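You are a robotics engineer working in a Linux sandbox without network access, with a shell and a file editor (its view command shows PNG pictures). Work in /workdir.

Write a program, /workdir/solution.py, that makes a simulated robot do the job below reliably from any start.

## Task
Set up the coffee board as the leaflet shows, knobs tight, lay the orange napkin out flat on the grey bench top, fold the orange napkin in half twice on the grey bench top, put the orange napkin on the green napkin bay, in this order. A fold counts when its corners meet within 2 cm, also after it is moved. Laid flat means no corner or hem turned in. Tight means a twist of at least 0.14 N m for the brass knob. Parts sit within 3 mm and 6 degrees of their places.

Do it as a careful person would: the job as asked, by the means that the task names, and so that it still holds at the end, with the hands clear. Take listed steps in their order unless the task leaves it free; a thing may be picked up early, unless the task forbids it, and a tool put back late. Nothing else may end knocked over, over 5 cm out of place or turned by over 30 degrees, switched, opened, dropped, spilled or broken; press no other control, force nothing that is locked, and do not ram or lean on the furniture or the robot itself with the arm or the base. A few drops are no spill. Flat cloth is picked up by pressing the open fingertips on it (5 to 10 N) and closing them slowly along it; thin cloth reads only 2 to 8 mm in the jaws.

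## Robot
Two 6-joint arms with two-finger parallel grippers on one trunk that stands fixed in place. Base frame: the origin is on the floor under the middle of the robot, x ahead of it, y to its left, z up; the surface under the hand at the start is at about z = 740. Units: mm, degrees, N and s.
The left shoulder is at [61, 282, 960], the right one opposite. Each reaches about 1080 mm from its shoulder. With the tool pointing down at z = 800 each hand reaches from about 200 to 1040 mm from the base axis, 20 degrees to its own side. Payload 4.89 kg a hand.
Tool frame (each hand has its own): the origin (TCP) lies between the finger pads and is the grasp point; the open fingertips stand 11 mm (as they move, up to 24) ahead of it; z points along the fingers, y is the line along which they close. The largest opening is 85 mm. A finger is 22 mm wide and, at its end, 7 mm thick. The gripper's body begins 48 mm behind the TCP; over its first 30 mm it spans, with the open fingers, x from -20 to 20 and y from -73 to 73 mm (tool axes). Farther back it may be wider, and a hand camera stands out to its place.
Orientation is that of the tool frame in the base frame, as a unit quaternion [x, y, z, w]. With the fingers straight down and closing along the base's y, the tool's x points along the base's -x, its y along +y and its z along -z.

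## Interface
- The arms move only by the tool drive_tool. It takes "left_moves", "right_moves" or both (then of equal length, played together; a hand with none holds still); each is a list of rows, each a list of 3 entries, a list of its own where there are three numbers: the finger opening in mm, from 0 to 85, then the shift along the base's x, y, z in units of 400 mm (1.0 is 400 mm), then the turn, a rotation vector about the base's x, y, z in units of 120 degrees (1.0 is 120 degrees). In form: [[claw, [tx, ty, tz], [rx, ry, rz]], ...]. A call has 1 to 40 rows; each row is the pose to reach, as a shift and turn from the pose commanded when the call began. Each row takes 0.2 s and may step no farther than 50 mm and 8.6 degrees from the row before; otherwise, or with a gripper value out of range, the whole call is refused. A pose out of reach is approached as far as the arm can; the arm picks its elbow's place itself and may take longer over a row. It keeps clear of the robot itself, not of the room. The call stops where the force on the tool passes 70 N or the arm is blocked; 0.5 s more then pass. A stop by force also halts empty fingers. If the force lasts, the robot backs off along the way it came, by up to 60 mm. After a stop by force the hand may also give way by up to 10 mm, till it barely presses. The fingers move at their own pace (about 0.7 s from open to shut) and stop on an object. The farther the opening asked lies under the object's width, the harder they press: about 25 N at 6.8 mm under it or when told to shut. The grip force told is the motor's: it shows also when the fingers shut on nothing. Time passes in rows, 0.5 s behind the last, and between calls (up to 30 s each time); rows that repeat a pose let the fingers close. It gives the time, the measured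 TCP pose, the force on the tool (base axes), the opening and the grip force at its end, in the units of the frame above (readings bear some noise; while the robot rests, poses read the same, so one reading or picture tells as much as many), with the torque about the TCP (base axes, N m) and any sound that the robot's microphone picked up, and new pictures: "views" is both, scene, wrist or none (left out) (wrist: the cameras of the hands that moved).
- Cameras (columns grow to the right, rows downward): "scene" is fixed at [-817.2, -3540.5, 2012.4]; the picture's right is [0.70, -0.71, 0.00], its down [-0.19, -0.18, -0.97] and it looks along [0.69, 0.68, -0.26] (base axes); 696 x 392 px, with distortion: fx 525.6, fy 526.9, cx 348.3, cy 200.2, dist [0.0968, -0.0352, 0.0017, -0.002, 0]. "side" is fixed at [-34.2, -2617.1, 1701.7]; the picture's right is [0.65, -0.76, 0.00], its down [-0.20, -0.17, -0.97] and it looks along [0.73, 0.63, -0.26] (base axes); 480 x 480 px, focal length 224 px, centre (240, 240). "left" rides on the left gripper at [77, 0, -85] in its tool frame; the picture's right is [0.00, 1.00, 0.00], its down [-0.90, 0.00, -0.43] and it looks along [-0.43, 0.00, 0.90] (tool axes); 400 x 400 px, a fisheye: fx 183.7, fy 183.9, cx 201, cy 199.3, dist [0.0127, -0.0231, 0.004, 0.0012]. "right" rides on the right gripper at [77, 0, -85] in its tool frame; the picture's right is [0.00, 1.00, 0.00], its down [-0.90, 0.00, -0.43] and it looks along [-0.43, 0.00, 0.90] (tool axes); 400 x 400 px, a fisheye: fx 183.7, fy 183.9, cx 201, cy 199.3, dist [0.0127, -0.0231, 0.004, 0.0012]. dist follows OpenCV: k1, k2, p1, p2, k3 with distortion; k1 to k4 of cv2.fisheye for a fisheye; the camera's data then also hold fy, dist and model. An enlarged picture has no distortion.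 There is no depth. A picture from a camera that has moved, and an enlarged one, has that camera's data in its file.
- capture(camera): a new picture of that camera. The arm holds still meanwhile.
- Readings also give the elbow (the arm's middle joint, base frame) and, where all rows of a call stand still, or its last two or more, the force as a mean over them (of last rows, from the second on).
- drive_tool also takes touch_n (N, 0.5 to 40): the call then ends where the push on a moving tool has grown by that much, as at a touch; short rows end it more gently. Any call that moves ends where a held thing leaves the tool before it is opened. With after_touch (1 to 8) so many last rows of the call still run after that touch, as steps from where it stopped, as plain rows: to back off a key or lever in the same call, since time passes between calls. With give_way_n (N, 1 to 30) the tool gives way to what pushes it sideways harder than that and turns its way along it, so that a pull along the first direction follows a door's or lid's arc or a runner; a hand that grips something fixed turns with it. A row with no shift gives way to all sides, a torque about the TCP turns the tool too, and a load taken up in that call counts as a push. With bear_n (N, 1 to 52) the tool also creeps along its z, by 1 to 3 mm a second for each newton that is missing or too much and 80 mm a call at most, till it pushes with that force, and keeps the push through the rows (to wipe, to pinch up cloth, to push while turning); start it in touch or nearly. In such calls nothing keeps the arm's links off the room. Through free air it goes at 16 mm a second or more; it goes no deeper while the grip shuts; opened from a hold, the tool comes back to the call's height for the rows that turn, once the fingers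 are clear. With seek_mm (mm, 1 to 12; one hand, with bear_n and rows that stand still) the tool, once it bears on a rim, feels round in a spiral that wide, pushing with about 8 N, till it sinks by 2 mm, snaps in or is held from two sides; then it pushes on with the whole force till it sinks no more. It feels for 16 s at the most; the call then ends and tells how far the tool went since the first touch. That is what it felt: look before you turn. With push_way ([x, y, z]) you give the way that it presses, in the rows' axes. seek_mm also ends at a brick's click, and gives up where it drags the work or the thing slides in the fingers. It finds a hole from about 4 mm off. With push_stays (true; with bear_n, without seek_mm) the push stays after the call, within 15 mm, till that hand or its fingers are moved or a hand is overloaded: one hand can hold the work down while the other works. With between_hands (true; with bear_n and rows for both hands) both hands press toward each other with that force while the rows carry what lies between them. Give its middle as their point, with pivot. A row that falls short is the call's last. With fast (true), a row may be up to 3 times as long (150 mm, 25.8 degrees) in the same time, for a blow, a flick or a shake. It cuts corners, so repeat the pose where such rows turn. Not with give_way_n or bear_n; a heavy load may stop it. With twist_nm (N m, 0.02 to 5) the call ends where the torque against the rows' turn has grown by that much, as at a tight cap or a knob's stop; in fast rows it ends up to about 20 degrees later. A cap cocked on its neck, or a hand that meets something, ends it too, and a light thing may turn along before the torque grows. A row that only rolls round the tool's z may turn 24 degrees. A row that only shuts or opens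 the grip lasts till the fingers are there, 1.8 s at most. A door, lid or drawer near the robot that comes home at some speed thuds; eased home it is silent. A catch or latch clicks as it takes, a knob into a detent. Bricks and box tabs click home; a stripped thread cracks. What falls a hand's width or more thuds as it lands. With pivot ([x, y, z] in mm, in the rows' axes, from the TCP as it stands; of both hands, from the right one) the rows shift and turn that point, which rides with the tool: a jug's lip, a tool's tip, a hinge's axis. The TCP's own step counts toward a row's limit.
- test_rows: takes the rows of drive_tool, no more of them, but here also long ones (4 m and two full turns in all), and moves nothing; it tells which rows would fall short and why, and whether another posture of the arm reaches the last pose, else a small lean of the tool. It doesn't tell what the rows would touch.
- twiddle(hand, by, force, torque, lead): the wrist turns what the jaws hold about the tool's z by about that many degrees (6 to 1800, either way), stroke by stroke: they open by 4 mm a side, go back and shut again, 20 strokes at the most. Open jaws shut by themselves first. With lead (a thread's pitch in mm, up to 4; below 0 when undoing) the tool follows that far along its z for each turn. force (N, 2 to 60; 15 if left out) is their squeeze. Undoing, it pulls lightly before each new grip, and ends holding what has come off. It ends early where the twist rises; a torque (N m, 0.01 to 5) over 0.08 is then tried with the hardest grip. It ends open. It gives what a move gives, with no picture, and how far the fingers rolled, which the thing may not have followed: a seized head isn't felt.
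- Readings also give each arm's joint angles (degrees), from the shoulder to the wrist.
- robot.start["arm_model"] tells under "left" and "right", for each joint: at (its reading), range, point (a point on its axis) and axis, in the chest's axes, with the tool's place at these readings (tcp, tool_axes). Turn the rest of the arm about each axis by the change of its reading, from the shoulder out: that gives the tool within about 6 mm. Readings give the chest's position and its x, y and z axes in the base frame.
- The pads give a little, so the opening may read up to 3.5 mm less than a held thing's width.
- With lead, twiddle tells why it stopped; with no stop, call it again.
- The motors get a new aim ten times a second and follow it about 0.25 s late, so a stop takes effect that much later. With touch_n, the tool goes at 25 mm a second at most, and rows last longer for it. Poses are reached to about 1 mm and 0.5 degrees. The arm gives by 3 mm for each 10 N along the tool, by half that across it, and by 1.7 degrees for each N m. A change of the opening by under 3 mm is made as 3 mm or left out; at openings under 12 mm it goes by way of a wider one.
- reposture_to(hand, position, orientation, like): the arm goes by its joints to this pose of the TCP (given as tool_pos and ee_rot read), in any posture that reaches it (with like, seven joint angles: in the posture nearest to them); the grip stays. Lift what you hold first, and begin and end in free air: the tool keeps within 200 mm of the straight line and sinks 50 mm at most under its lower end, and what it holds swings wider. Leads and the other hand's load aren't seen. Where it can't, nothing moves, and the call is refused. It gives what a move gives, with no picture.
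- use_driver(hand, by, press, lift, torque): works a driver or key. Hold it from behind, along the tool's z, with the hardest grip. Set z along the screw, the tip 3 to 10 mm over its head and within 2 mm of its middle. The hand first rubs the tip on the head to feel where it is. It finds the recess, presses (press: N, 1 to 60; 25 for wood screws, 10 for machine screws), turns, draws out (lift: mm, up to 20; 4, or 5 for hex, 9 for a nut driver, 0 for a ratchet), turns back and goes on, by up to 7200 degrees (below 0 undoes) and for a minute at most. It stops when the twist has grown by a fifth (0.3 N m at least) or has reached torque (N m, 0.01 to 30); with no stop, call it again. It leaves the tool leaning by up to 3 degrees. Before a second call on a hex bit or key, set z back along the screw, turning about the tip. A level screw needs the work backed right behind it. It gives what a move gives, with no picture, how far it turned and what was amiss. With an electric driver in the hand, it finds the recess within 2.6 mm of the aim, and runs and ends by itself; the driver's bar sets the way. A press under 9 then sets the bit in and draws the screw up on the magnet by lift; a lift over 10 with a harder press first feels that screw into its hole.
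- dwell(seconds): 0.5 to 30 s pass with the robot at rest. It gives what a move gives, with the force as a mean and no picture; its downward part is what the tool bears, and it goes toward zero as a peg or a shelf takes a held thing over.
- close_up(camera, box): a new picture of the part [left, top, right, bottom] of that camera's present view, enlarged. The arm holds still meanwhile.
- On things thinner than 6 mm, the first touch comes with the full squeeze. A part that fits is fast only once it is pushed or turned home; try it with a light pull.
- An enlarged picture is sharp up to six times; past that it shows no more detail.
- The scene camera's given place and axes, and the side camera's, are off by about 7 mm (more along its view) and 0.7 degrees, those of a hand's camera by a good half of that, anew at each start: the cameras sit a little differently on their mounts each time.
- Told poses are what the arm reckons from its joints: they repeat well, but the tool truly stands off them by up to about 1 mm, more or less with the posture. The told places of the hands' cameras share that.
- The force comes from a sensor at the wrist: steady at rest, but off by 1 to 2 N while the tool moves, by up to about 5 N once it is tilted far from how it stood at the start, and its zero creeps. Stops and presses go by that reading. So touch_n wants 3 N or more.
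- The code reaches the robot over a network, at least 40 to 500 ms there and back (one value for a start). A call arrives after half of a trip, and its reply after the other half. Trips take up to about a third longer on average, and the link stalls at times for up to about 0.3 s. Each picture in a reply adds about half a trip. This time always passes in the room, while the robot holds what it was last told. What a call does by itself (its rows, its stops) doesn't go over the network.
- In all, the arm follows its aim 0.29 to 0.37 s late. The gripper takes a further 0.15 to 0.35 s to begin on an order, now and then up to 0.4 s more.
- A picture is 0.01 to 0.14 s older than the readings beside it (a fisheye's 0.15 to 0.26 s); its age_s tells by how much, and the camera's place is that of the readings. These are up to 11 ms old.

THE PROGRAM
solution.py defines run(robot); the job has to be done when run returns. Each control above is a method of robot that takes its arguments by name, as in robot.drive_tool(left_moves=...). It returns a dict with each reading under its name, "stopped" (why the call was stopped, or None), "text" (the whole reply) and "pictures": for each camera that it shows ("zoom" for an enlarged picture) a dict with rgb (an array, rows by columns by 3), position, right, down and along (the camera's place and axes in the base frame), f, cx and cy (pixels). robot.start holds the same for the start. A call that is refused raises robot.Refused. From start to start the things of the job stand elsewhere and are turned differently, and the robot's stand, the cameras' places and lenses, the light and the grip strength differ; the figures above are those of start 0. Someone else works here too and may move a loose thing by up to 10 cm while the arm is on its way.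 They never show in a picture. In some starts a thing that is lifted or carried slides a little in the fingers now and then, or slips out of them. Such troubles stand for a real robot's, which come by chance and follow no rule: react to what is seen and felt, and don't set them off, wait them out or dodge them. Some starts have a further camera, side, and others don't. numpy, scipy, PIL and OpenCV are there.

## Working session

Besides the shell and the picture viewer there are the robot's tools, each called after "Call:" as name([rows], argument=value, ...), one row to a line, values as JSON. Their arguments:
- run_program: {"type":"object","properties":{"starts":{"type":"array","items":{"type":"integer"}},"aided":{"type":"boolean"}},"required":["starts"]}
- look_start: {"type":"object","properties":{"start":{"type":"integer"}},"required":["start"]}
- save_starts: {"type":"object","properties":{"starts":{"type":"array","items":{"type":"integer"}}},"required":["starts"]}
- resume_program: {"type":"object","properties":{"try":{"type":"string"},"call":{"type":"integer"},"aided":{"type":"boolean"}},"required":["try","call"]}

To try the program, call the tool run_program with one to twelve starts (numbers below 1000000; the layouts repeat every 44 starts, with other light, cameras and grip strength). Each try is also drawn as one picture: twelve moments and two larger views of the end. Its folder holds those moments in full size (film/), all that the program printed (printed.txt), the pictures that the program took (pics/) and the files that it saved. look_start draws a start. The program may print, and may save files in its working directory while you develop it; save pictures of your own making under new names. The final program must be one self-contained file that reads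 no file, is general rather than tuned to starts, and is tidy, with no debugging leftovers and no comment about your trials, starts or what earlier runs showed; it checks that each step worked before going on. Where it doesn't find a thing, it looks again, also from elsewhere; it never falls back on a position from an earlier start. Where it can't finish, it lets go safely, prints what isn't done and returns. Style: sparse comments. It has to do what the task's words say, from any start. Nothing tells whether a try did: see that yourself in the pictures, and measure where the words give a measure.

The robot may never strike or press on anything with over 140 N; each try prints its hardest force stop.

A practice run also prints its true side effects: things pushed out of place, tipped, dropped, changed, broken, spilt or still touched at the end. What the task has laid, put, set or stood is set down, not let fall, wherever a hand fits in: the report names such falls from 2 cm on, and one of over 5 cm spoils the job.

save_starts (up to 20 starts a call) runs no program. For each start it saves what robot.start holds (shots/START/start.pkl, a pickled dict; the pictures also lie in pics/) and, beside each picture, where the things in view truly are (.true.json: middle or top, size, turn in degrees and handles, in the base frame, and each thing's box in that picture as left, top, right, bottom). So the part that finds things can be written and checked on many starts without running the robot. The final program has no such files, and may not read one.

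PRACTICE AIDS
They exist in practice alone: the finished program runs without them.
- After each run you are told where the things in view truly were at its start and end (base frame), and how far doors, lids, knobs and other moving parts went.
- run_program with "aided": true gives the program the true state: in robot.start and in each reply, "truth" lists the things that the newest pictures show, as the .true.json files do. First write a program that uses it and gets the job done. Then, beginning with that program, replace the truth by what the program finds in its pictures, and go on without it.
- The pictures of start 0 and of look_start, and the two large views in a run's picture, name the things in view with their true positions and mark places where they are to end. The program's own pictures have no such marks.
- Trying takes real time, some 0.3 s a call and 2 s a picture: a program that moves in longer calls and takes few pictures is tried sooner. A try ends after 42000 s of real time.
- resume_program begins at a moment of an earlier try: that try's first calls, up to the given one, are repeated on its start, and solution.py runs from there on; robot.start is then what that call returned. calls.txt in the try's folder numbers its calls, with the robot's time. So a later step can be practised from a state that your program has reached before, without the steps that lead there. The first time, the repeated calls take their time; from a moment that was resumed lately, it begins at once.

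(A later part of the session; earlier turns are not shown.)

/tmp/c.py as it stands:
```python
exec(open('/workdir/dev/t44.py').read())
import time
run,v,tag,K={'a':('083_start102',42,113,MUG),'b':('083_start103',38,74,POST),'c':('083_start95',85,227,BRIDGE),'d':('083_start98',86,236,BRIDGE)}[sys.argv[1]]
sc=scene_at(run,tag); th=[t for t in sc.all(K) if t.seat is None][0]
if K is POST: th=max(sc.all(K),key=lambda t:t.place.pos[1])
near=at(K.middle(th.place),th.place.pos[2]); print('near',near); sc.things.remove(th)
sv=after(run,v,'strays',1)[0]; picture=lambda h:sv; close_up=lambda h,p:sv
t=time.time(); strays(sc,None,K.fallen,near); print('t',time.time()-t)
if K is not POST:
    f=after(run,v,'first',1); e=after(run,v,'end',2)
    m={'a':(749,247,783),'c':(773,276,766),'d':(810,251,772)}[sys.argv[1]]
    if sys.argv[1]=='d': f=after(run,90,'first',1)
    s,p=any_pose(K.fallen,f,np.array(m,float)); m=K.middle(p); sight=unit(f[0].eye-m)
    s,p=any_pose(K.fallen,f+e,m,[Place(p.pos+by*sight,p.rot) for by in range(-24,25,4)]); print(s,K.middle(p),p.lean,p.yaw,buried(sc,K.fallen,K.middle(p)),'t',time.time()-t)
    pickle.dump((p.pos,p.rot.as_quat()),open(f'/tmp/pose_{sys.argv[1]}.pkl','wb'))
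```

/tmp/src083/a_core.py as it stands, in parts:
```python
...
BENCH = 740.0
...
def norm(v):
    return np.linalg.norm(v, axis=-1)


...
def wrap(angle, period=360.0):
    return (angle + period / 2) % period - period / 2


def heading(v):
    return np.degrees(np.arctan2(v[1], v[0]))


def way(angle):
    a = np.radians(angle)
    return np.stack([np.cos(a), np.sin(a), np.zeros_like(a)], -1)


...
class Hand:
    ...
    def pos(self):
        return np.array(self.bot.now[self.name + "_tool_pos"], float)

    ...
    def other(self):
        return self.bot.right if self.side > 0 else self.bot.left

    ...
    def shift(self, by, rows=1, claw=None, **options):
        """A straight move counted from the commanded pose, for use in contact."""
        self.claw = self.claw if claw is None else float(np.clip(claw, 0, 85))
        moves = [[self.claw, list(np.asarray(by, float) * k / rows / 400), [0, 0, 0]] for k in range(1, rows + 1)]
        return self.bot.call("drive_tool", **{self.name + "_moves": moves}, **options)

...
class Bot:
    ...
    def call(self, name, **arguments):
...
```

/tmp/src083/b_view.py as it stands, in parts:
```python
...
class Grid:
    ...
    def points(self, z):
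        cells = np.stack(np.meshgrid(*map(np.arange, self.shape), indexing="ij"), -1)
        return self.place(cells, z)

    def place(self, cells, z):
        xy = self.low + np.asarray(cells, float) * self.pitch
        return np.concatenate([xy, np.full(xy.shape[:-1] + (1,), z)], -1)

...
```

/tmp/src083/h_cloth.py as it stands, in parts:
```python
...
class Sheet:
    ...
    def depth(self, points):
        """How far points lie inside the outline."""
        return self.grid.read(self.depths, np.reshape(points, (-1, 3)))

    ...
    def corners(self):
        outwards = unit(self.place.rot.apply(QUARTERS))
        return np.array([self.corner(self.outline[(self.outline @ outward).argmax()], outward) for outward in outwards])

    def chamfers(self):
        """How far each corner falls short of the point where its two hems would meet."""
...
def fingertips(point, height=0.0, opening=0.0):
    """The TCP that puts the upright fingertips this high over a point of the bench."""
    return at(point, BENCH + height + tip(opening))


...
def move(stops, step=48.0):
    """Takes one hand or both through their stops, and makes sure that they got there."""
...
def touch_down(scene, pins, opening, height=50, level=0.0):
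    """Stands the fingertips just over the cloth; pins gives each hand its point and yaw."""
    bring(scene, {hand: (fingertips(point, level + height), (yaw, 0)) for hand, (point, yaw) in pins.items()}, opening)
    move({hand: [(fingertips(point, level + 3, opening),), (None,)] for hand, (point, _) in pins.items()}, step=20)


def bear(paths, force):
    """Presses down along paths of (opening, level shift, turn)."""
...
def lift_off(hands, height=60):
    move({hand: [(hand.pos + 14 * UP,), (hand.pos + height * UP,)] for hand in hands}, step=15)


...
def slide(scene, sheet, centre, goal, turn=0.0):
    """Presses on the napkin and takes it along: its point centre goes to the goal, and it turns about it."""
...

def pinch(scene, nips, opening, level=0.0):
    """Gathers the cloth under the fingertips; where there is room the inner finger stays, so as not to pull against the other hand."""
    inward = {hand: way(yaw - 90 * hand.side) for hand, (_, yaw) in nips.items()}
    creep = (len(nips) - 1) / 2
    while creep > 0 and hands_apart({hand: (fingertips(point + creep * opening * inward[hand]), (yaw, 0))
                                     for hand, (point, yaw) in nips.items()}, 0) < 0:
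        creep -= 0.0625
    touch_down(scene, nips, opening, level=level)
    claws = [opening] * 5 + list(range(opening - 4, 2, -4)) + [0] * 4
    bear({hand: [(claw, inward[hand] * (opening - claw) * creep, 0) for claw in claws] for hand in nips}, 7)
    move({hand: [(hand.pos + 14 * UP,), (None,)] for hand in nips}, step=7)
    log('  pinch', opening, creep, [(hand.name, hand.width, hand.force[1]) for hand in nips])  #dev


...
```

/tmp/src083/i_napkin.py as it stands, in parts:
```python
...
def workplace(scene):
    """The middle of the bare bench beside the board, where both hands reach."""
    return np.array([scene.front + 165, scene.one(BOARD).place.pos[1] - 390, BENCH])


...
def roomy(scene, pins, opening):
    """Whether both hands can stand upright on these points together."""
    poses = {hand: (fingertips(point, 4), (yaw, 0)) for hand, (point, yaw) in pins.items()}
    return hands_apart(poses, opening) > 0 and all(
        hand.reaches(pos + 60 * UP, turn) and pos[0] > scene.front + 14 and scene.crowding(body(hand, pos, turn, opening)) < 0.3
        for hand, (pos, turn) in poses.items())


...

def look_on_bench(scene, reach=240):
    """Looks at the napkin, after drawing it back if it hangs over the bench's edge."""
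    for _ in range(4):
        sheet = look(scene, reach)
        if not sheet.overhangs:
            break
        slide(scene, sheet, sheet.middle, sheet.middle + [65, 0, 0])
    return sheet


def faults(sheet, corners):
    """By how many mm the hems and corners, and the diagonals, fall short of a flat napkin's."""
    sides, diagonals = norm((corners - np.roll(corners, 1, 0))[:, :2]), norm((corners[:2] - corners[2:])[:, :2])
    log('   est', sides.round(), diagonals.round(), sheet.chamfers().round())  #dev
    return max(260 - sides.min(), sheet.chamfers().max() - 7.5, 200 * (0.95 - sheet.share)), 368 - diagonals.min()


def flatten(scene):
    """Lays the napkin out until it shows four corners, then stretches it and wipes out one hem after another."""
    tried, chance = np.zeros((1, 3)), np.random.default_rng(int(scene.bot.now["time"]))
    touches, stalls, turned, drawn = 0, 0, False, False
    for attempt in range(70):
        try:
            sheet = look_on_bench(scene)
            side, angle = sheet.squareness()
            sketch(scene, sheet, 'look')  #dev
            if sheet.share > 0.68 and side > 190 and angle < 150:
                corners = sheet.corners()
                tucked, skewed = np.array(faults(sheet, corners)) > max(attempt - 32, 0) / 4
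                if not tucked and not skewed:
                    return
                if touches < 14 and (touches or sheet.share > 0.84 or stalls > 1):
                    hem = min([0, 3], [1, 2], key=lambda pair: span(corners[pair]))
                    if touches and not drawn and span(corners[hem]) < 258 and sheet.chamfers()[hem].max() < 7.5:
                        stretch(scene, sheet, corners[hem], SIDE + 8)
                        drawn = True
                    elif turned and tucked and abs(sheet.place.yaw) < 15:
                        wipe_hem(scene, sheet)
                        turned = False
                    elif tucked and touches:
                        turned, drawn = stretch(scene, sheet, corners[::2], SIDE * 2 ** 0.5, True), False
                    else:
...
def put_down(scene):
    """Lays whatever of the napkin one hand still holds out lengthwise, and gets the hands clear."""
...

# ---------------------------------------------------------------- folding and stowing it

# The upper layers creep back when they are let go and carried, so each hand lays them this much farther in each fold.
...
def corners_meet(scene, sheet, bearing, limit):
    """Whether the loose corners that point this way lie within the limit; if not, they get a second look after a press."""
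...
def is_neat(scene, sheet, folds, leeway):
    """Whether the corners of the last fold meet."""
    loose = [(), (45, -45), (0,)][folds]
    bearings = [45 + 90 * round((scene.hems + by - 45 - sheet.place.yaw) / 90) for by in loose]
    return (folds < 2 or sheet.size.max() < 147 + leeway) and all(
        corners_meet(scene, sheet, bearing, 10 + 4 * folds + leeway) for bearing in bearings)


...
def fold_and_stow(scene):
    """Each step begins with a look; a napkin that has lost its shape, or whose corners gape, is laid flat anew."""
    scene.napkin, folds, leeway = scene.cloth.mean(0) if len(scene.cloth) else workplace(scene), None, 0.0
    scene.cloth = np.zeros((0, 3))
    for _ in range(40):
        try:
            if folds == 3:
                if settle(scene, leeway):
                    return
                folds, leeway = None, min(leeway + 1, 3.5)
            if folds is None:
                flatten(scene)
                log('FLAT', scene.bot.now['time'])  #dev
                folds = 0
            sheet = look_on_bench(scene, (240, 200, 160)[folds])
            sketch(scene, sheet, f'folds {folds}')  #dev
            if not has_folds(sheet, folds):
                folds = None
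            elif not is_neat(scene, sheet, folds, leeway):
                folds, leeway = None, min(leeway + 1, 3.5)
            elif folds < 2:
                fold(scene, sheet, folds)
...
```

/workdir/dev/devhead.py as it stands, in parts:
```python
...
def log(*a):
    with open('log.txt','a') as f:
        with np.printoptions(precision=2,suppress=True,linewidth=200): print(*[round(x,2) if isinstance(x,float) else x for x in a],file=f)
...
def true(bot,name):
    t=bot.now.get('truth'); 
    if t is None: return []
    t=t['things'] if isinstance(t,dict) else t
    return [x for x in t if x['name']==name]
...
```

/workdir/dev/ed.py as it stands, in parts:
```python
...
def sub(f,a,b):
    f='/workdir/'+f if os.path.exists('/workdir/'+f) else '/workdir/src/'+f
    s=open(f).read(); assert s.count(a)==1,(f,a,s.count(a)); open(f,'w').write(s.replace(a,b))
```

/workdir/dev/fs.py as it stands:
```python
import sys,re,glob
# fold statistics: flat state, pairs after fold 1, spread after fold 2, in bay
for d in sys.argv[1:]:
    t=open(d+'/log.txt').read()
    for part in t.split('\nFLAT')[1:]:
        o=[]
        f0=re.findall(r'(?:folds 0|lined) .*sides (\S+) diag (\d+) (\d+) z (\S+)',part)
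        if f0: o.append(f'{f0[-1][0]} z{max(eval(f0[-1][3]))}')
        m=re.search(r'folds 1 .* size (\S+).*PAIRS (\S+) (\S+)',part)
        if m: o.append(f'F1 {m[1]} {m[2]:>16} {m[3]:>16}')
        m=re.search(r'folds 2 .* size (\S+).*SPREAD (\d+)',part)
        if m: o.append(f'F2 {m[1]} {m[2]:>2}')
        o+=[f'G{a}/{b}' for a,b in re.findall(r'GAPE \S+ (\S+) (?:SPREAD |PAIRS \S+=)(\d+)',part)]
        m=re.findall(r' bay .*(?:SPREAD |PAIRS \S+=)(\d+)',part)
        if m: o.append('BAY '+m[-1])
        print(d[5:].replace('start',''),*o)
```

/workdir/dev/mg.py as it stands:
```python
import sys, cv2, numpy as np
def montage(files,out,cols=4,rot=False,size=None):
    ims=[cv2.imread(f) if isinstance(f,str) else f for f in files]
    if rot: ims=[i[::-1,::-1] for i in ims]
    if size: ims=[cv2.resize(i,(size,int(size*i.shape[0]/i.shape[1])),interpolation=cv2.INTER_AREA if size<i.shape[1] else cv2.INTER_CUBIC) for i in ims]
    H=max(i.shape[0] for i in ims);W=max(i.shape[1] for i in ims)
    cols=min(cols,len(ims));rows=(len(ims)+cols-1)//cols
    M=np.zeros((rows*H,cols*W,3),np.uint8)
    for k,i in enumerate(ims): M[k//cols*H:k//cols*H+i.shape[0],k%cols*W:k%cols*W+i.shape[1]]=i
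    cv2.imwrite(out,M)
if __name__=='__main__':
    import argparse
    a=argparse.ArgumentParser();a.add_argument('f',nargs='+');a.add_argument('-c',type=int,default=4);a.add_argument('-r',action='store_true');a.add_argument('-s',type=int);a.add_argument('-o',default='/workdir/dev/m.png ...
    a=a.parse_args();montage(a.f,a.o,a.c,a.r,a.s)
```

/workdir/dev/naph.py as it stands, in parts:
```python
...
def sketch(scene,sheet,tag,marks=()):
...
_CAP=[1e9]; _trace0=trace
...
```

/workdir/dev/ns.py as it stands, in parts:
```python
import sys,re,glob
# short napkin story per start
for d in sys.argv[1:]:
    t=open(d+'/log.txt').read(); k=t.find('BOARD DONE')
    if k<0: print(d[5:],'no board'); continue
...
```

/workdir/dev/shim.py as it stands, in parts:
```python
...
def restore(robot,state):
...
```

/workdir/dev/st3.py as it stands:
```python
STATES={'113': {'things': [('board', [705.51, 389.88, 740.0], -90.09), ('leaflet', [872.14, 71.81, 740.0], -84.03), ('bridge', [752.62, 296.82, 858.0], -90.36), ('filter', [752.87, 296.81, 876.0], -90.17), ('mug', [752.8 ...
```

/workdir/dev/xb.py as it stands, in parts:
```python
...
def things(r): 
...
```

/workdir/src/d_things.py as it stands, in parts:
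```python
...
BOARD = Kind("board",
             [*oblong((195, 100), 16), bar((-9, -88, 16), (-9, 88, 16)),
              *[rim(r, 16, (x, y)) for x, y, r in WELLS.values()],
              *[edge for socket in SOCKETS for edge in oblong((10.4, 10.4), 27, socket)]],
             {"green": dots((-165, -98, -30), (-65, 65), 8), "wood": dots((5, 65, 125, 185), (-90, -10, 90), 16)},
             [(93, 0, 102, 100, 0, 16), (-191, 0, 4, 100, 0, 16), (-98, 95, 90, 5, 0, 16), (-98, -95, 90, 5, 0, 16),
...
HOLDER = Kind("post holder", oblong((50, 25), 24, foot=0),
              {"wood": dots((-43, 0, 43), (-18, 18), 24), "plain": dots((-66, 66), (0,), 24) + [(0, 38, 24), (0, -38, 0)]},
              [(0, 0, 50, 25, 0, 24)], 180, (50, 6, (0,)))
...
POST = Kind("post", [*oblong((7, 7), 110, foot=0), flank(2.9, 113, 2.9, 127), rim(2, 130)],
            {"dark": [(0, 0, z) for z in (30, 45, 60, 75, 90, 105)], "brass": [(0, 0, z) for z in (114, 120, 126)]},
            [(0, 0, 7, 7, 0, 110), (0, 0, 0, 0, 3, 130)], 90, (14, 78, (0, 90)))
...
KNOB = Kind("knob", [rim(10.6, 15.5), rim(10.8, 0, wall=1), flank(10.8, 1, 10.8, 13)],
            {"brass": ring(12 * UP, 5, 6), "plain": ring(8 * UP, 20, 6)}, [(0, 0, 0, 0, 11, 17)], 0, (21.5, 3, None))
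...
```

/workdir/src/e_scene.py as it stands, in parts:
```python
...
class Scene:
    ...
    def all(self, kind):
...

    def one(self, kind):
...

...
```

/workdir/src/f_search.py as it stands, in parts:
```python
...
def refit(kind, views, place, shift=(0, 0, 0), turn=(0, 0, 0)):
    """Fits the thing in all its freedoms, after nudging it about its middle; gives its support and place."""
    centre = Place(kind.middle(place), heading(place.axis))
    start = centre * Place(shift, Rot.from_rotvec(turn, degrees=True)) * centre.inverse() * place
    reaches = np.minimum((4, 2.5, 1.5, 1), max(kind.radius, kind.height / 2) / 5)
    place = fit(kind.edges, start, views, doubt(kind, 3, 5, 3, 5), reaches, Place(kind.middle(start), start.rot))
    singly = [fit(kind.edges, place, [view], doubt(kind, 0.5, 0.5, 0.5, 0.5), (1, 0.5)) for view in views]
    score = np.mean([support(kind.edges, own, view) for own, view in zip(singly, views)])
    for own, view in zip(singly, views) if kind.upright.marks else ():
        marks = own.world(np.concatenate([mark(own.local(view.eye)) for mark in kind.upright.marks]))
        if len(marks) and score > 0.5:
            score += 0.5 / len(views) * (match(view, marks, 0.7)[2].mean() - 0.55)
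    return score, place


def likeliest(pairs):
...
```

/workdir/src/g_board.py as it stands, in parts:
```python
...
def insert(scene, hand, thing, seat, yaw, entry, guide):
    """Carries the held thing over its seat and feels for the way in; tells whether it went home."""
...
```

View /workdir/dev/m.png

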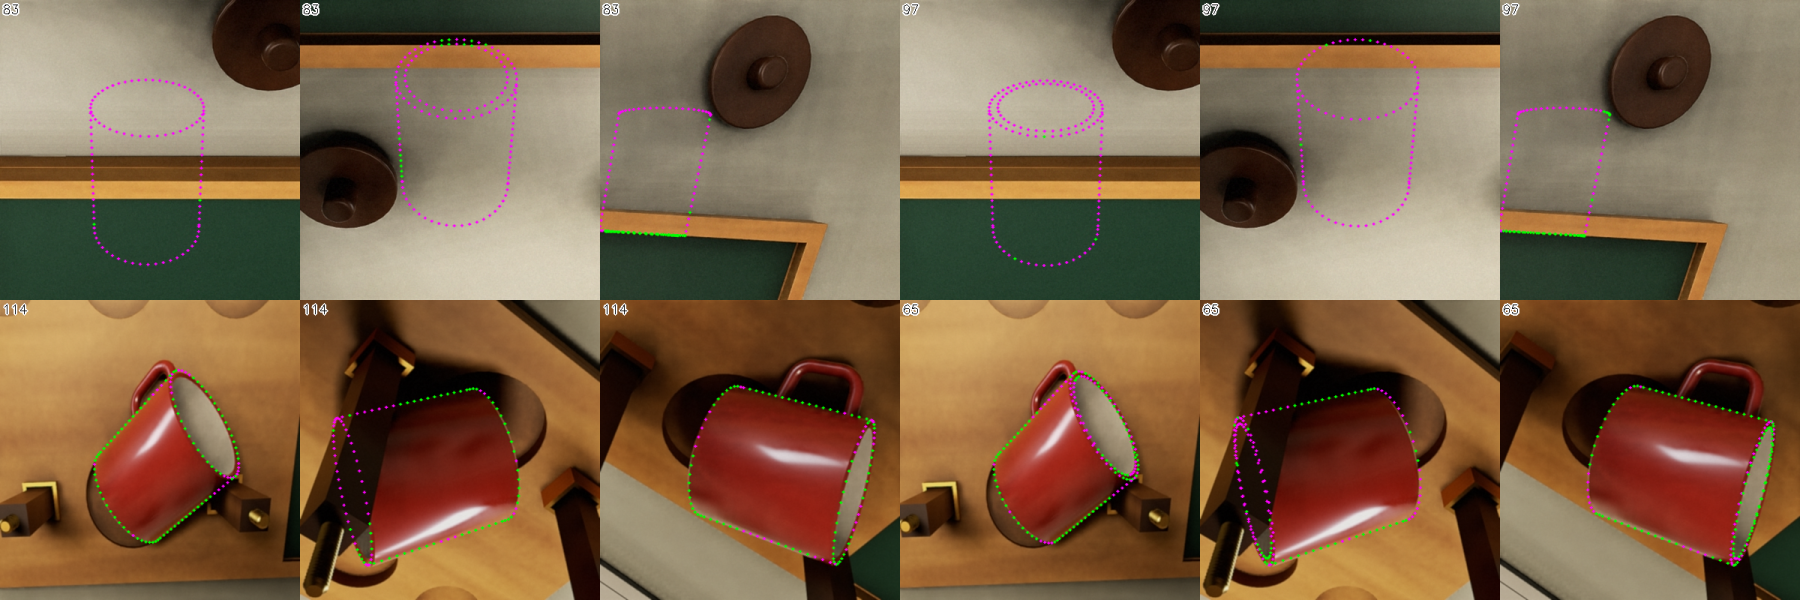

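```bash
cd /workdir; python3 - <<'E'
import sys; sys.path.insert(0,'dev')
from ed import sub
sub('src/f_search.py','''- 0.55)
    return score, place
''','''- 0.55)
    return score - 0.12 * (place.lean > 100 and kind.upright not in (KNOB, POST)), place  # pots fall foot first
''')
E
python3 /tmp/c.py a | tail -1; cat dev/naph.py; python3 dev/fs.py 075 2>&1 | tail -30; python3 dev/ns.py 075 2>&1 | tail -20
```

```text
0.672766985594981 [743.59 255.1  785.95] 64.99620997888887 135.39092150641613 False t 9.010316371917725
# ---- napkin dev helpers
_S=[0]
def _nap(scene):
    t=true(scene.bot,'orange napkin')
    return (np.array(t[0]['own_corners'],float),t[0]) if t else (None,None)
def _fmt(A): return str(np.round(A).astype(int).tolist()).replace(' ','')
def sketch(scene,sheet,tag,marks=()):
    C,t=_nap(scene); v=sheet.views[-1]; r=max(110,sheet.size.max()/2+50) if tag!='far' else 200; g=Grid.around(sheet.place.pos,r,r/150)
    im=v.sample(v.project(g.points(sheet.level)))[:301,:301][::-1,::-1,::-1].astype(np.uint8).copy()
    px=lambda p:tuple(int(x) for x in 300-g.cells(p)[::-1])
    for p in sheet.outline[::3]: cv2.circle(im,px(p),0,(0,255,255),-1)
    for k,a in zip(*sheet.tips()): cv2.putText(im,str(int(a)),px(sheet.outline[k]),0,.4,(0,0,0))
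    for p in marks: cv2.circle(im,px(p),5,(0,255,0),2)
    txt=f'{tag} sh {sheet.share:.2f} size {_fmt(sheet.size)} yaw {sheet.place.yaw:.0f} at {_fmt(sheet.place.pos[:2])} sq {_fmt(sheet.squareness())}'
    if C is not None:
        for i,p in enumerate(C):
            q=px(v.lift(v.project(p),sheet.level)); cv2.circle(im,q,2,(255,0,0),-1); cv2.putText(im,f'{i}:{int(p[2]-740)}',(q[0]-8,q[1]+13),0,.4,(255,0,0))
        txt+=f" | open {t['lies_open']} "+_state(C,t)
    _S[0]+=1
    if tag not in('round','far'): log(f's{_S[0]} t{int(scene.bot.now["time"])} c{_N[0]}',txt)
    cv2.putText(im,f"{_S[0]} {tag} {t['lies_open'] if t else round(sheet.share,2)}",(2,16),0,.55,(0,0,0),2); cv2.imwrite(f's{_S[0]:02d}_{tag.split()[0]}.png',im)
    if tag not in('round','lined'):
        for w in sheet.views: keep('sheet_'+tag.split()[0],w,C)
def _state(C,t):
    d=norm(C[:,None]-C)
    if d.max()<70: return f'SPREAD {d.max():.0f} xy {norm((C[:,None]-C)[...,:2]).max():.0f} '+_fmt(C-at(C.mean(0),740))+_fmt(C.mean(0)[:2])+f" top {t['top_z']-740:.0f}"
    s=norm(C-np.roll(C,-1,0))
    for k in (0,1):
        if max(s[k],s[k+2])<70: return 'PAIRS '+' '.join(_fmt((lambda a,b:a-b if a[2]>b[2] else b-a)(C[i],C[(i+1)%4]))+f'={s[i]:.0f}' for i in sorted((k,k+2),key=lambda i:-C[i,1]))+f" top {t['top_z']-740:.0f}"
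    return f'sides {_fmt(s)} diag {d[0,2]:.0f} {d[1,3]:.0f} z {_fmt(C[:,2]-740)}'
def held(scene,tag):
    C,t=_nap(scene)
    if C is None: return
    hs=[h for h in scene.bot.hands if h.claw==0 and h.width>.7]
    rel=[_fmt(frame(*h.turn[:2]).inv().apply(C[norm(C-h.pos).argmin()]-h.pos)-tip(0)*UP)+f'#{norm(C-h.pos).argmin()}' for h in hs]
    log('  ',tag,f'c{_N[0]}',*rel,[h.width for h in hs],_state(C,t))
def judge(scene,tag,corners):
    C,t=_nap(scene)
    if C is not None: log('  ',tag,'x',_fmt(corners[:,0]-scene.front-4),'true-est',*[_fmt(C[norm(C-c)<max(25,norm(C-c).min()+.1)]-c) for c in corners])
class Capped(Exception): pass
_CAP=[1e9]; _trace0=trace
def trace(bot,name,args,reply):
    _trace0(bot,name,args,reply)
    if bot.now['time']>_CAP[0]: log('CAPPED'); raise Capped()
def board_done(sc):
    b=sc.bot; log('BOARD DONE',b.now['time'],f'c{_N[0]}'); _CAP[0]=b.now['time']+_NAPCAP
    log('STATE',repr(dict(things=[(t.kind.name,t.place.pos.round(2).tolist(),round(float(t.place.yaw),2)) for t in sc.things],fronts=[float(sc.front)],hands=[(h.mount.round(3).tolist(),h.white.tolist()) for h in b.hands])))
_NAPCAP=2600
def gaped(view,bearing,g):
    t=true(view.hand.bot,'orange napkin'); C=np.array(t[0]['own_corners'],float) if t else None
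    keep('corner_out',view,C); log('   GAPE',bearing,round(float(g),1),_state(C,t[0]) if t else '')
Traceback (most recent call last):
  File "/workdir/dev/fs.py", line 4, in <module>
    t=open(d+'/log.txt').read()
      ~~~~^^^^^^^^^^^^^^
FileNotFoundError: [Errno 2] No such file or directory: '075/log.txt'
Traceback (most recent call last):
  File "/workdir/dev/ns.py", line 4, in <module>
    t=open(d+'/log.txt').read(); k=t.find('BOARD DONE')
      ~~~~^^^^^^^^^^^^^^
FileNotFoundError: [Errno 2] No such file or directory: '075/log.txt'
```

```bash
cd /workdir; python3 dev/ns.py runs/075* 2>&1 | cut -c1-420; python3 dev/fs.py runs/075* 2>&1 | cut -c1-250 | tail -30
```

```text
075_start113 {BOARD DONE 1001.7 c420} 1:.38 R 3:.44 5:.43 7:.42 R {napkin slipped out of fingers} 9:.54 R 11:.67 R 13:.66 R 15:.83 R 17:.84 p 18:.83 p 19:.83 p 20:.85/230/106 p 21:.85/227/106 22:.93/233/130 p 23:.95/240/137 24:.96/242/145 p 25:.92/251/135 26:.96/253/134 p 27:.97/248/135 28:.98/250/138 p 29:.96/251/126 30:.99/249/131 p 31:.97/247/126 R 33:.97/249/129 p 34:.96/253/121 p 35:.98/258/121 36:.99/259/121 p 
075_start119 {BOARD DONE 962.8 c393} 1:.31 R 3:.62 R 5:.86/230/106 p 6:.87/241/103 p 7:.89/243/106 8:.9/252/102 p 9:.91/253/96 p 10:.92/255/97 11:.94/255/98 p 12:.97/257/100 13:.0/268/100 {FLAT 1218.0} [F0 s14 t1220 ] {napkin slipped out of fingers} [F0 s16 t1309 ] 17:.56 R 19:.84 R 21:.92/248/106 p 22:.92/252/105 p 23:.92/257/107 p 24:.95/257/104 25:.0/265/103 {FLAT 1460.5} [F0 s26 t1462 ] {a corner of napkin missed
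075_start120 {BOARD DONE 1132.5 c374} 1:.3 R 3:.83 R 5:.96/223/102 p 6:.9/219/108 p 7:.91/229/123 p 8:.97/231/132 9:.97/231/128 p 10:.9/223/127 p 11:.91/233/162 R 13:.98/262/104 {FLAT 1430.1} [F0 s14 t1433 ] [F1 s17 t1525 =14 =13] [F2 s20 t1638 SPREAD 10] BAY SPREAD 11 xy 10 BAY SPREAD 11 xy 10
075_start121 {BOARD DONE 933.5 c359} 1:.27 3:.34 R 5:.41 R 7:.8 R 9:.87/222/119 p 10:.87/216/116 p 11:.9/241/141 p 12:.93/247/157 R 14:.96/252/111 p 15:.96/264/99 {FLAT 1202.1} [F0 s16 t1204 ] [F1 s19 t1284 =6 =5] [F2 s22 t1382 SPREAD 6] BAY SPREAD 15 xy 11 BAY SPREAD 10 xy 9
075_start123 no board
075_start125 {BOARD DONE 1038.9 c449} 1:.29 3:.32 5:.42 7:.43 9:.39 R 11:.6 R 13:.64 R 15:.6 R 17:.61 R 19:.62 R 21:.58 R 23:.62 R 25:.76 R 27:.83 R 29:.82 R 31:.9/234/134 p 32:.91/236/136 p 33:.9/236/115 34:.93/246/136 p 35:.94/245/130 p 36:.94/248/132 37:.96/250/122 p 38:.95/255/124 39:.98/261/114 p 40:.98/262/106 {FLAT 1680.9} [F0 s41 t1683 ] [F1 s44 t1758 =9 =7] [F2 s47 t1852 SPREAD 22] 48:.26 50:.29 52:.46 R 54:
075_start126 {BOARD DONE 973.5 c364} 1:.31 3:.37 R 5:.6 R 7:.6 R 9:.86/207/110 p 10:.8 11:.85 p 12:.81 p 13:.83 14:.94/244/142 p 15:.97/242/134 p 16:.97/255/133 17:.98/254/130 p 18:.97/259/116 19:.99/261/120 p 20:.97/261/117 21:.0/262/121 p 22:.98/263/114 23:.98/262/117 R 25:.96/249/121 p 26:.93/251/103 p 27:.96/262/100 p 28:.97/265/102 {FLAT 1549.5} [F0 s29 t1552 ] [F1 s32 t1636 =2 =4] [F2 s35 t1737 SPREAD 11] BAY S
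075_start128 {BOARD DONE 1090.1 c466} 1:.29 R 3:.47 R 5:.53 7:.52 R 9:.87/238/125 p 10:.85 p 11:.87/241/105 12:.9/255/105 p 13:.93/255/105 p 14:.99/262/107 {FLAT 1312.9} [F0 s15 t1315 ] [F1 s18 t1390 =4 =1] [F2 s21 t1486 SPREAD 9] BAY SPREAD 7 xy 7 BAY SPREAD 7 xy 7
075_start129 {BOARD DONE 1011.7 c377} 1:.31 R {napkin slipped out of fingers} 3:.39 R 5:.66 R 7:.85/227/134 p 8:.83 9:.87/233/116 p 10:.86/237/113 p 11:.83 12:.91/244/102 p 13:.92/249/104 p 14:.92/249/101 p 15:.94/250/96 16:.96/262/94 p 17:.98/266/97 {FLAT 1392.4} [F0 s18 t1395 ] [F1 s21 t1480 =3 =4] [F2 s24 t1583 SPREAD 14] BAY SPREAD 19 xy 11 BAY SPREAD 13 xy 7
075_start132 {BOARD DONE 1023.4 c409} 1:.35 3:.35 R 5:.39 7:.5 R 9:.59 R 11:.8 R 13:.89/189/134 R 15:.92/218/112 p 16:.89/246/103 p 17:.89/250/111 p 18:.91/254/97 p 19:.93/253/99 20:.96/258/97 p 21:.0/265/100 {FLAT 1391.5} [F0 s22 t1394 ] [F1 s25 t1478 =4 =11] [F2 s28 t1606 SPREAD 11] BAY SPREAD 8 xy 4 BAY SPREAD 8 xy 4
075_start133 {BOARD DONE 991.5 c434} {a move was stopped: stopped in row 1 (right hand): held thin} 1:.31 R 3:.41 R 5:.87/205/122 p 6:.8 7:.84 p 8:.88/248/105 p 9:.98/263/105 {FLAT 1157.7} [F0 s10 t1159 ] [F1 s13 t1233 =5 =11] [F2 s16 t1323 SPREAD 9] BAY SPREAD 13 xy 4 BAY SPREAD 13 xy 4
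075_start134 {BOARD DONE 1011.0 c367} 1:.35 R 3:.81 R 5:.98/258/103 p 6:.0/265/101 {FLAT 1136.6} [F0 s7 t1139 ] [F1 s10 t1228 =8 =2] [F2 s13 t1335 SPREAD 8] BAY SPREAD 12 xy 7 BAY SPREAD 12 xy 7
075_113 [273,275,255,263] z9 F1 [139,275]      [8,12,3]=15       [4,-1,6]=7 F2 [139,140] 19 G34.6/15 G4.2/15 G3.1/15 G11.9/19 G19.4/20 G19.9/21 BAY 21
075_113 [271,272,268,268] z10 F1 [139,276]       [-2,2,1]=3       [1,-2,2]=3 F2 [139,140]  7 G13.6/3 G6.9/3 G4.5/7 G6.5/6 BAY 6
075_119 [202,171,205,147] z12
075_119 [274,270,272,275] z8 F1 [139,277]        [4,0,6]=7        [3,4,0]=5 F2 [140,138]  5 G4.0/7 G5.3/7 G5.4/5 G10.0/8 BAY 8
075_120 [276,269,271,274] z2 F1 [136,277]     [13,-6,1]=14     [4,-3,12]=13 F2 [141,140] 10 G14.0/14 G8.4/14 G12.0/10 G11.8/11 BAY 11
075_121 [266,274,274,270] z5 F1 [139,274]        [5,1,4]=6      [-3,-4,0]=5 F2 [139,139]  6 G4.4/6 G6.5/6 G7.2/6 G18.8/15 G12.3/10 BAY 10
075_125 [273,273,270,270] z3 F1 [137,277]       [0,-2,9]=9       [1,-4,6]=7 F2 [139,137] 22 G9.6/9 G4.6/9 G18.9/22 G20.2/23
075_125 [266,267,269,262] z15 F1 [136,279]       [-5,6,2]=8     [12,-5,0]=13 G23.9/8 G22.5/7
075_125 [272,273,272,276] z3 F1 [138,277]       [5,-3,6]=8        [2,1,9]=9 G7.2/8 G20.1/8 G20.2/8
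075_126 [273,272,277,270] z11 F1 [139,277]      [-1,-1,1]=2        [4,2,0]=4 F2 [140,138] 11 G2.0/2 G5.4/2 G5.2/11 G9.3/11 BAY 11
075_128 [270,275,277,268] z2 F1 [138,277]       [4,-1,1]=4        [1,0,1]=1 F2 [139,138]  9 G5.3/4 G1.4/4 G7.1/9 G7.8/7 BAY 7
075_129 [273,271,273,273] z8 F1 [136,274]       [1,-1,3]=3       [-3,3,1]=4 F2 [139,138] 14 G2.9/3 G1.6/3 G17.0/14 G19.7/19 G14.2/13 BAY 13
075_132 [275,275,273,275] z1 F1 [139,276]       [3,-1,2]=4       [6,2,9]=11 F2 [139,139] 11 G2.0/4 G16.8/4 G9.5/4 G9.1/11 G8.9/8 BAY 8
075_133 [267,274,271,270] z5 F1 [138,276]        [3,4,2]=5     [4,-4,10]=11 F2 [139,138]  9 G2.3/5 G8.9/5 G9.2/9 G13.0/13 BAY 13
075_134 [273,275,272,275] z5 F1 [138,277]       [5,-1,6]=8        [1,1,1]=2 F2 [137,138]  8 G6.0/8 G1.8/8 G8.0/8 G9.7/12 BAY 12
```

```bash
cd /workdir; python3 - <<'E'
import sys; sys.path.insert(0,'dev')
from ed import sub
sub('src/h_cloth.py','def pinch(scene, nips, opening, level=0.0):','def pinch(scene, nips, opening, level=0.0, force=7.0):')
sub('src/h_cloth.py','for claw in claws] for hand in nips}, 7)','for claw in claws] for hand in nips}, force)')
sub('src/i_napkin.py','''def look_on_bench(''','''def iron(scene, sheet, corner):
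    """Strokes a corner that is turned over back out and presses its crease, while the other hand holds the napkin."""
    outward = way(heading(corner - sheet.middle))
    hand, yaw = scene.bot.hands[int(outward[1] < 0)], heading(outward)
    pins = {hand: (corner - 60 * outward, wrap(yaw - 90, 180)), hand.other: (corner - 280 * outward, wrap(yaw, 180))}
    if abs(sheet.place.yaw) > 20 or not all(roomy(scene, {**pins, hand: (corner - by * outward, pins[hand][1])}, 30) for by in (60, 16)):
        return slide(scene, sheet, sheet.middle, workplace(scene) - [0, 35, 0], -sheet.place.yaw)
    log('  iron', corner)  #dev
    touch_down(scene, pins, 30)
    hand.other.shift([0, 0, 0], 5, bear_n=3, push_stays=True)
    move({hand: [(fingertips(corner - 16 * outward, 3, 30),), (None,)]}, step=5)
    bear({hand: [(30, np.zeros(3), 0)] * 10}, 5)
    lift_off(scene.bot.hands)


def look_on_bench(''')
sub('src/i_napkin.py','def faults(sheet, corners):','def faults(sheet, corners, ironed):')
sub('src/i_napkin.py','max(260 - sides.min(),','max(260 - 4.5 * ironed - sides.min(),')
sub('src/i_napkin.py','touches, stalls, turned, drawn = 0, 0, False, False','touches, stalls, turned, drawn, ironed = 0, 0, False, False, False')
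sub('src/i_napkin.py','faults(sheet, corners)) >','faults(sheet, corners, ironed)) >')
sub('src/i_napkin.py','''if touches < 14 and''','''if touches < 16 and''')
sub('src/i_napkin.py','''                    if touches and not drawn and span''','''                    if touches in (9, 10, 13) and sheet.chamfers().max() > 6.5:
                        iron(scene, sheet, corners[sheet.chamfers().argmax()])
                        ironed = True
                    elif touches and not drawn and span''')
sub('src/i_napkin.py','''# ---------------------------------------------------------------- folding and stowing it
''','''def shake_out(scene):
    """Lifts a folded napkin by a light pinch of its top layer, so that it falls open."""
    for opening, force in ((24, 2.5), (32, 4), (40, 5), (56, 7)):
        sheet = look_on_bench(scene)
        sketch(scene, sheet, 'shake')  #dev
        if sheet.size.max() > 295:
            return
        spots = sheet.grid.points(BENCH)[sheet.mask]
        spot = spots[(sheet.depth(spots) - norm(spots - sheet.middle) / 10).argmax()]
        pinch(scene, {scene.bot.right: (spot, 0)}, opening, force=force)
        put_down(scene)


# ---------------------------------------------------------------- folding and stowing it
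''')
sub('src/i_napkin.py','''            if folds is None:
                flatten(scene)''','''            if folds is None:
                if leeway:
                    shake_out(scene)
                flatten(scene)''')
sub('src/i_napkin.py','''    """Whether the corners of the last fold meet."""
    loose = [(), (45, -45), (0,)][folds]''','''    """Whether the corners of the last fold meet; in a napkin that is folded anew, old creases can pass for hems."""
    loose, limit = [((), 0), ((45, -45), 26 if leeway else 16), ((0,), 18 + leeway)][folds]''')
sub('src/i_napkin.py','''all(
        corners_meet(scene, sheet, bearing, 10 + 4 * folds + leeway) for bearing in bearings)''','''all(corners_meet(scene, sheet, bearing, limit) for bearing in bearings)''')
E
cat dev/full.py; cat dev/mk.sh; cat > dev/redo.py <<'E'
_neat=is_neat; _FORCED=[]
def is_neat(scene,sheet,folds,leeway):
    ok=_neat(scene,sheet,folds,leeway)
    if not leeway and folds==_WHEN(scene): log('FORCED',ok); return False
    return ok
def _WHEN(scene): return 1 if int(scene.one(BOARD).place.pos[1]/3)%3==0 else 2
E
cat > dev/n4.py <<'E'
import traceback
def _WHEN(scene): return 2
def run(robot):
    b,sc=restore(robot,STATES['113']); _CAP[0]=b.now['time']+480; sc.things.remove(sc.one(HOLDER))
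    b.call('capture',camera='left'); sc.napkin=np.array(true(b,'orange napkin')[0]['own_corners']).mean(0)
    try:
        sh=look_on_bench(sc); sketch(sc,sh,'look'); iron(sc,sh,sh.corners()[sh.chamfers().argmax()]); sc.cloth=np.array([sc.napkin])
        global faults; f=faults; faults=lambda s,c,i:f(s,c,True)
        fold_and_stow(sc)
    except Exception as e: log('TROUBLE',traceback.format_exc()[-600:])
E
dev/mk.sh dev/naph.py dev/shim.py dev/st3.py dev/redo.py dev/n4.py
```

```text
import traceback
_run=run
def run(robot):
    _CAP[0]=1700
    try: _run(robot)
    except Exception as e: log('CRASH',traceback.format_exc()[-900:] if not isinstance(e,Capped) else 'capped')
#!/bin/bash
# usage: mk.sh experiment.py  -> solution.py = src + dev helpers + experiment
cd /workdir; cat src/*.py dev/devhead.py "$@" > solution.py; python3 -c "import ast;ast.parse(open('/workdir/solution.py').read())"; date
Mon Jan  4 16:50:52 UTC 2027
```

Call:
resume_program(try="075_start113", call=594, aided=true)

```text
start 113: the program ran to its end; ended at 1861 s after 210 calls; force stops 0; side effects: cof napkin is still touched; picture: runs/084_start113/film.png
truly, at the start (base frame, mm): coffee board middle [705.0, 390.0, 753.0], turned -90.0 degrees; stand bridge middle [731.0, -316.0, 745.0], turned -54.0 degrees; coffee dripper middle [495.0, 183.0, 771.0], turned -141.0 degrees; stand post middle [693.0, -42.0, 811.0], turned -116.0 degrees; stand post middle [669.0, -93.0, 811.0], turned -116.0 degrees; mesh filter middle [537.0, 492.0, 762.0], turned -106.0 degrees; enamel mug middle [643.0, 686.0, 770.0], turned 140.0 degrees; sugar pot middle [551.0, 736.0, 760.0], turned -76.0 degrees; milk pot middle [471.0, 51.0, 767.0], turned 143.0 degrees;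 small water glass middle [727.0, 105.0, 771.0], turned -21.0 degrees; sugar pot lid middle [507.0, 621.0, 752.0], turned -59.0 degrees; brass knob middle [980.0, -10.0, 748.0], turned -103.0 degrees; brass knob middle [598.0, -136.0, 748.0], turned -95.0 degrees; orange napkin middle [597.0, 5.0, 754.0], its own corners [[694.0, 94.0, 741.0], [690.0, 33.0, 746.0], [506.0, -65.0, 741.0], [510.0, 68.0, 741.0]], 38% lying open; grey bench top top [780.0, 200.0, 740.0], turned -90.0 degrees; green napkin bay top [705.0, 488.0, 748.0], turned -90.0 degrees
truly, at the end (base frame, mm): coffee board middle [705.0, 389.0, 753.0], turned -90.0 degrees; stand bridge middle [753.0, 297.0, 863.0], turned -90.0 degrees; coffee dripper middle [753.0, 297.0, 887.0], turned -140.0 degrees; stand post middle [753.0, 354.0, 813.0], turned 179.0 degrees; stand post middle [753.0, 239.0, 813.0], turned -93.0 degrees; mesh filter middle [753.0, 297.0, 898.0], turned -113.0 degrees; enamel mug middle [742.0, 296.0, 778.0], turned -90.0 degrees; sugar pot middle [647.0, 358.0, 768.0], turned -120.0 degrees; milk pot middle [646.0, 293.0, 775.0], turned -156.0 degrees; small water glass middle [647.0, 230.0, 779.0], turned -6.0 degrees; sugar pot lid middle [647.0, 358.0, 793.0], turned -134.0 degrees; brass knob middle [753.0, 354.0, 876.0], turned -122.0 degrees; brass knob middle [753.0, 239.0, 876.0], turned -69.0 degrees; orange napkin middle [600.0, -40.0, 964.0], its own corners [[565.0, 52.0, 1037.0], [570.0, 43.0, 865.0], [567.0, -140.0, 838.0], [580.0, -95.0, 1019.0]], 22% lying open; grey bench top top [780.0, 200.0, 740.0], turned -90.0 degrees; green napkin bay top [705.0, 487.0, 748.0], turned -90.0 degrees
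```

```bash
cd /workdir; grep -v "est \|  pull\|  edge\|expected\|  far \|  out \|  scoop\|placed\|taut" runs/084_start113/log.txt | cut -c1-190; python3 - <<'E'
import sys,glob,cv2; sys.path.insert(0,'/workdir/dev')
from mg import montage
montage([cv2.imread(f) for f in sorted(glob.glob('/workdir/runs/084_start113/s*.png'))],'/workdir/dev/m.png',7,False,220)
E
```

```text
s1 t1382 c4 look sh 0.97 size [275,272] yaw -3 at [582,-36] sq [238,140] | open 0.96 sides [272,274,250,258] diag 385 359 z [1,1,1,17]
  iron [462.46  82.82 752.28]
s2 t1398 c13 look sh 0.97 size [272,272] yaw -3 at [584,-37] sq [256,108] | open 0.97 sides [273,274,262,269] diag 385 377 z [1,1,1,12]
s3 t1409 c20 look sh 1.00 size [276,275] yaw -3 at [584,-38] sq [262,106] | open 0.99 sides [274,274,269,271] diag 384 385 z [1,1,1,13]
FLAT 1409.1
s4 t1411 c23 folds 0 sh 1.00 size [275,276] yaw -2 at [583,-38] sq [263,107] | open 0.99 sides [274,274,269,271] diag 384 385 z [1,1,1,13]
s5 t1430 c31 lined sh 1.00 size [273,277] yaw -2 at [592,-125] sq [261,108] | open 0.98 sides [274,272,267,269] diag 383 382 z [1,1,1,13]
   free c51 [] PAIRS [1,-1,0]=1 [-3,1,1]=3 top 13
s7 t1484 c54 folds 1 sh 0.51 size [138,276] yaw 0 at [544,-121] sq [128,103] | open 0.5 PAIRS [1,-1,0]=1 [-3,1,1]=3 top 13
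   GAPE 45 1.4 PAIRS [1,-1,0]=1 [-3,1,1]=3 top 13
   GAPE -45 3.9 PAIRS [1,-1,0]=1 [-3,1,1]=3 top 13
s8 t1521 c68 lined sh 0.50 size [278,136] yaw -2 at [589,-67] sq [127,103] | open 0.5 PAIRS [-1,-2,1]=2 [-2,-2,1]=3 top 12
   free c88 [] SPREAD 11 xy 5 [[-2,2,11],[2,-1,1],[-1,-2,4],[1,0,10]][608,0] top 14
s10 t1576 c91 folds 2 sh 0.26 size [138,139] yaw -2 at [541,-66] sq [130,97] | open 0.27 SPREAD 11 xy 5 [[-2,2,11],[2,-1,1],[-1,-2,4],[1,0,10]][608,0] top 14
   GAPE 45 46.9 SPREAD 11 xy 5 [[-2,2,11],[2,-1,1],[-1,-2,4],[1,0,10]][608,0] top 14
   pressed c99 [] SPREAD 11 xy 6 [[-2,3,10],[2,-1,1],[-1,-2,4],[1,0,9]][608,0] top 14
   pressed c103 [] SPREAD 9 xy 5 [[-2,3,9],[1,-1,1],[-1,-2,4],[1,1,9]][608,0] top 14
   GAPE 45 8.5 SPREAD 9 xy 5 [[-2,3,9],[1,-1,1],[-1,-2,4],[1,1,9]][608,0] top 14
FORCED True
s11 t1612 c108 shake sh 0.25 size [137,139] yaw -2 at [541,-65] sq [129,97] | open 0.27 SPREAD 9 xy 5 [[-2,3,9],[1,-1,1],[-1,-2,4],[1,1,9]][608,0] top 14
  pinch 24 0.0 [('right', 2.0, np.float64(2.0))]
s12 t1647 c123 shake sh 0.37 size [285,135] yaw -18 at [629,-15] sq [52,116] | open 0.39 sides [178,82,177,88] diag 251 97 z [5,6,4,10]
  pinch 32 0.0 [('right', 2.0, np.float64(1.6))]
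s13 t1686 c138 shake sh 0.34 size [227,158] yaw -34 at [641,-18] sq [104,142] | open 0.35 sides [145,191,105,34] diag 131 165 z [5,11,1,1]
  pinch 40 0.0 [('right', 2.4, np.float64(1.7))]
s14 t1723 c153 shake sh 0.30 size [188,169] yaw -1 at [643,-42] sq [105,157] | open 0.33 sides [206,169,60,106] diag 159 144 z [1,15,1,1]
  pinch 56 0.0 [('right', 2.8, np.float64(1.8))]
s15 t1763 c168 look sh 0.21 size [180,127] yaw 37 at [680,-65] sq [83,144] | open 0.23 sides [73,201,85,120] diag 179 169 z [1,26,22,2]
  hem [(2.7, [749, -7], [645, -164]), (7.3, [749, -7], [613, -112])]
  pinch 40 0.0 [('right', 3.2, np.float64(2.3))]
s17 t1800 c183 look sh 0.39 size [141,280] yaw 37 at [616,-11] sq [49,141] | open 0.4 sides [126,180,62,231] diag 289 133 z [1,6,1,1]
  hem [(2.9, [492, 70], [701, -119]), (4.1, [492, 70], [724, -104])]
  pinch 40 0.5 [('left', 2.4, np.float64(0.5)), ('right', 3.6, np.float64(1.4))]
   pinched c187 [7,17,9]#0 [23,-26,10]#2 [2.4, 3.6] sides [89,159,39,187] diag 220 136 z [2,4,2,1]
   laid c190 [6,19,1]#0 [30,15,1]#3 [2.4, 4.0] sides [176,176,68,206] diag 271 148 z [1,1,1,2]
s19 t1847 c203 look sh 0.51 size [191,253] yaw -20 at [559,-5] sq [110,174] | open 0.54 sides [198,179,73,236] diag 290 180 z [1,0,1,4]
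  hem [(1.4, [514, 143], [450, -81]), (2.3, [514, 143], [661, -5])]
  pinch 40 0.5 [('left', 2.4, np.float64(0.8)), ('right', 2.0, np.float64(1.9))]
   pinched c207 [7,15,10]#0 [5,-15,11]#3 [2.4, 2.0] sides [171,180,91,167] diag 252 157 z [1,0,1,1]
CAPPED
TROUBLE ght: self.right.plan(right, rows=counts)}, **options)
                       ^^^^^^^^^^^^^^^^^^^^^^^^^^^^^^^^^^^^^^^^^^^^^^^^^^^^^^^^^^^^
  File "solution.py", line 206, in drive
    reply = self.call("drive_tool", **{hand.name + "_moves": rows for hand, rows in moves.items()}, **options)
  File "solution.py", line 189, in call
    trace(self, name, arguments, reply)  #dev
    ~~~~~^^^^^^^^^^^^^^^^^^^^^^^^^^^^^^
  File "solution.py", line 2756, in trace
    if bot.now['time']>_CAP[0]: log('CAPPED'); raise Capped()
                                               ^^^^^^^^^^^^^^
<run_path>.Capped
```

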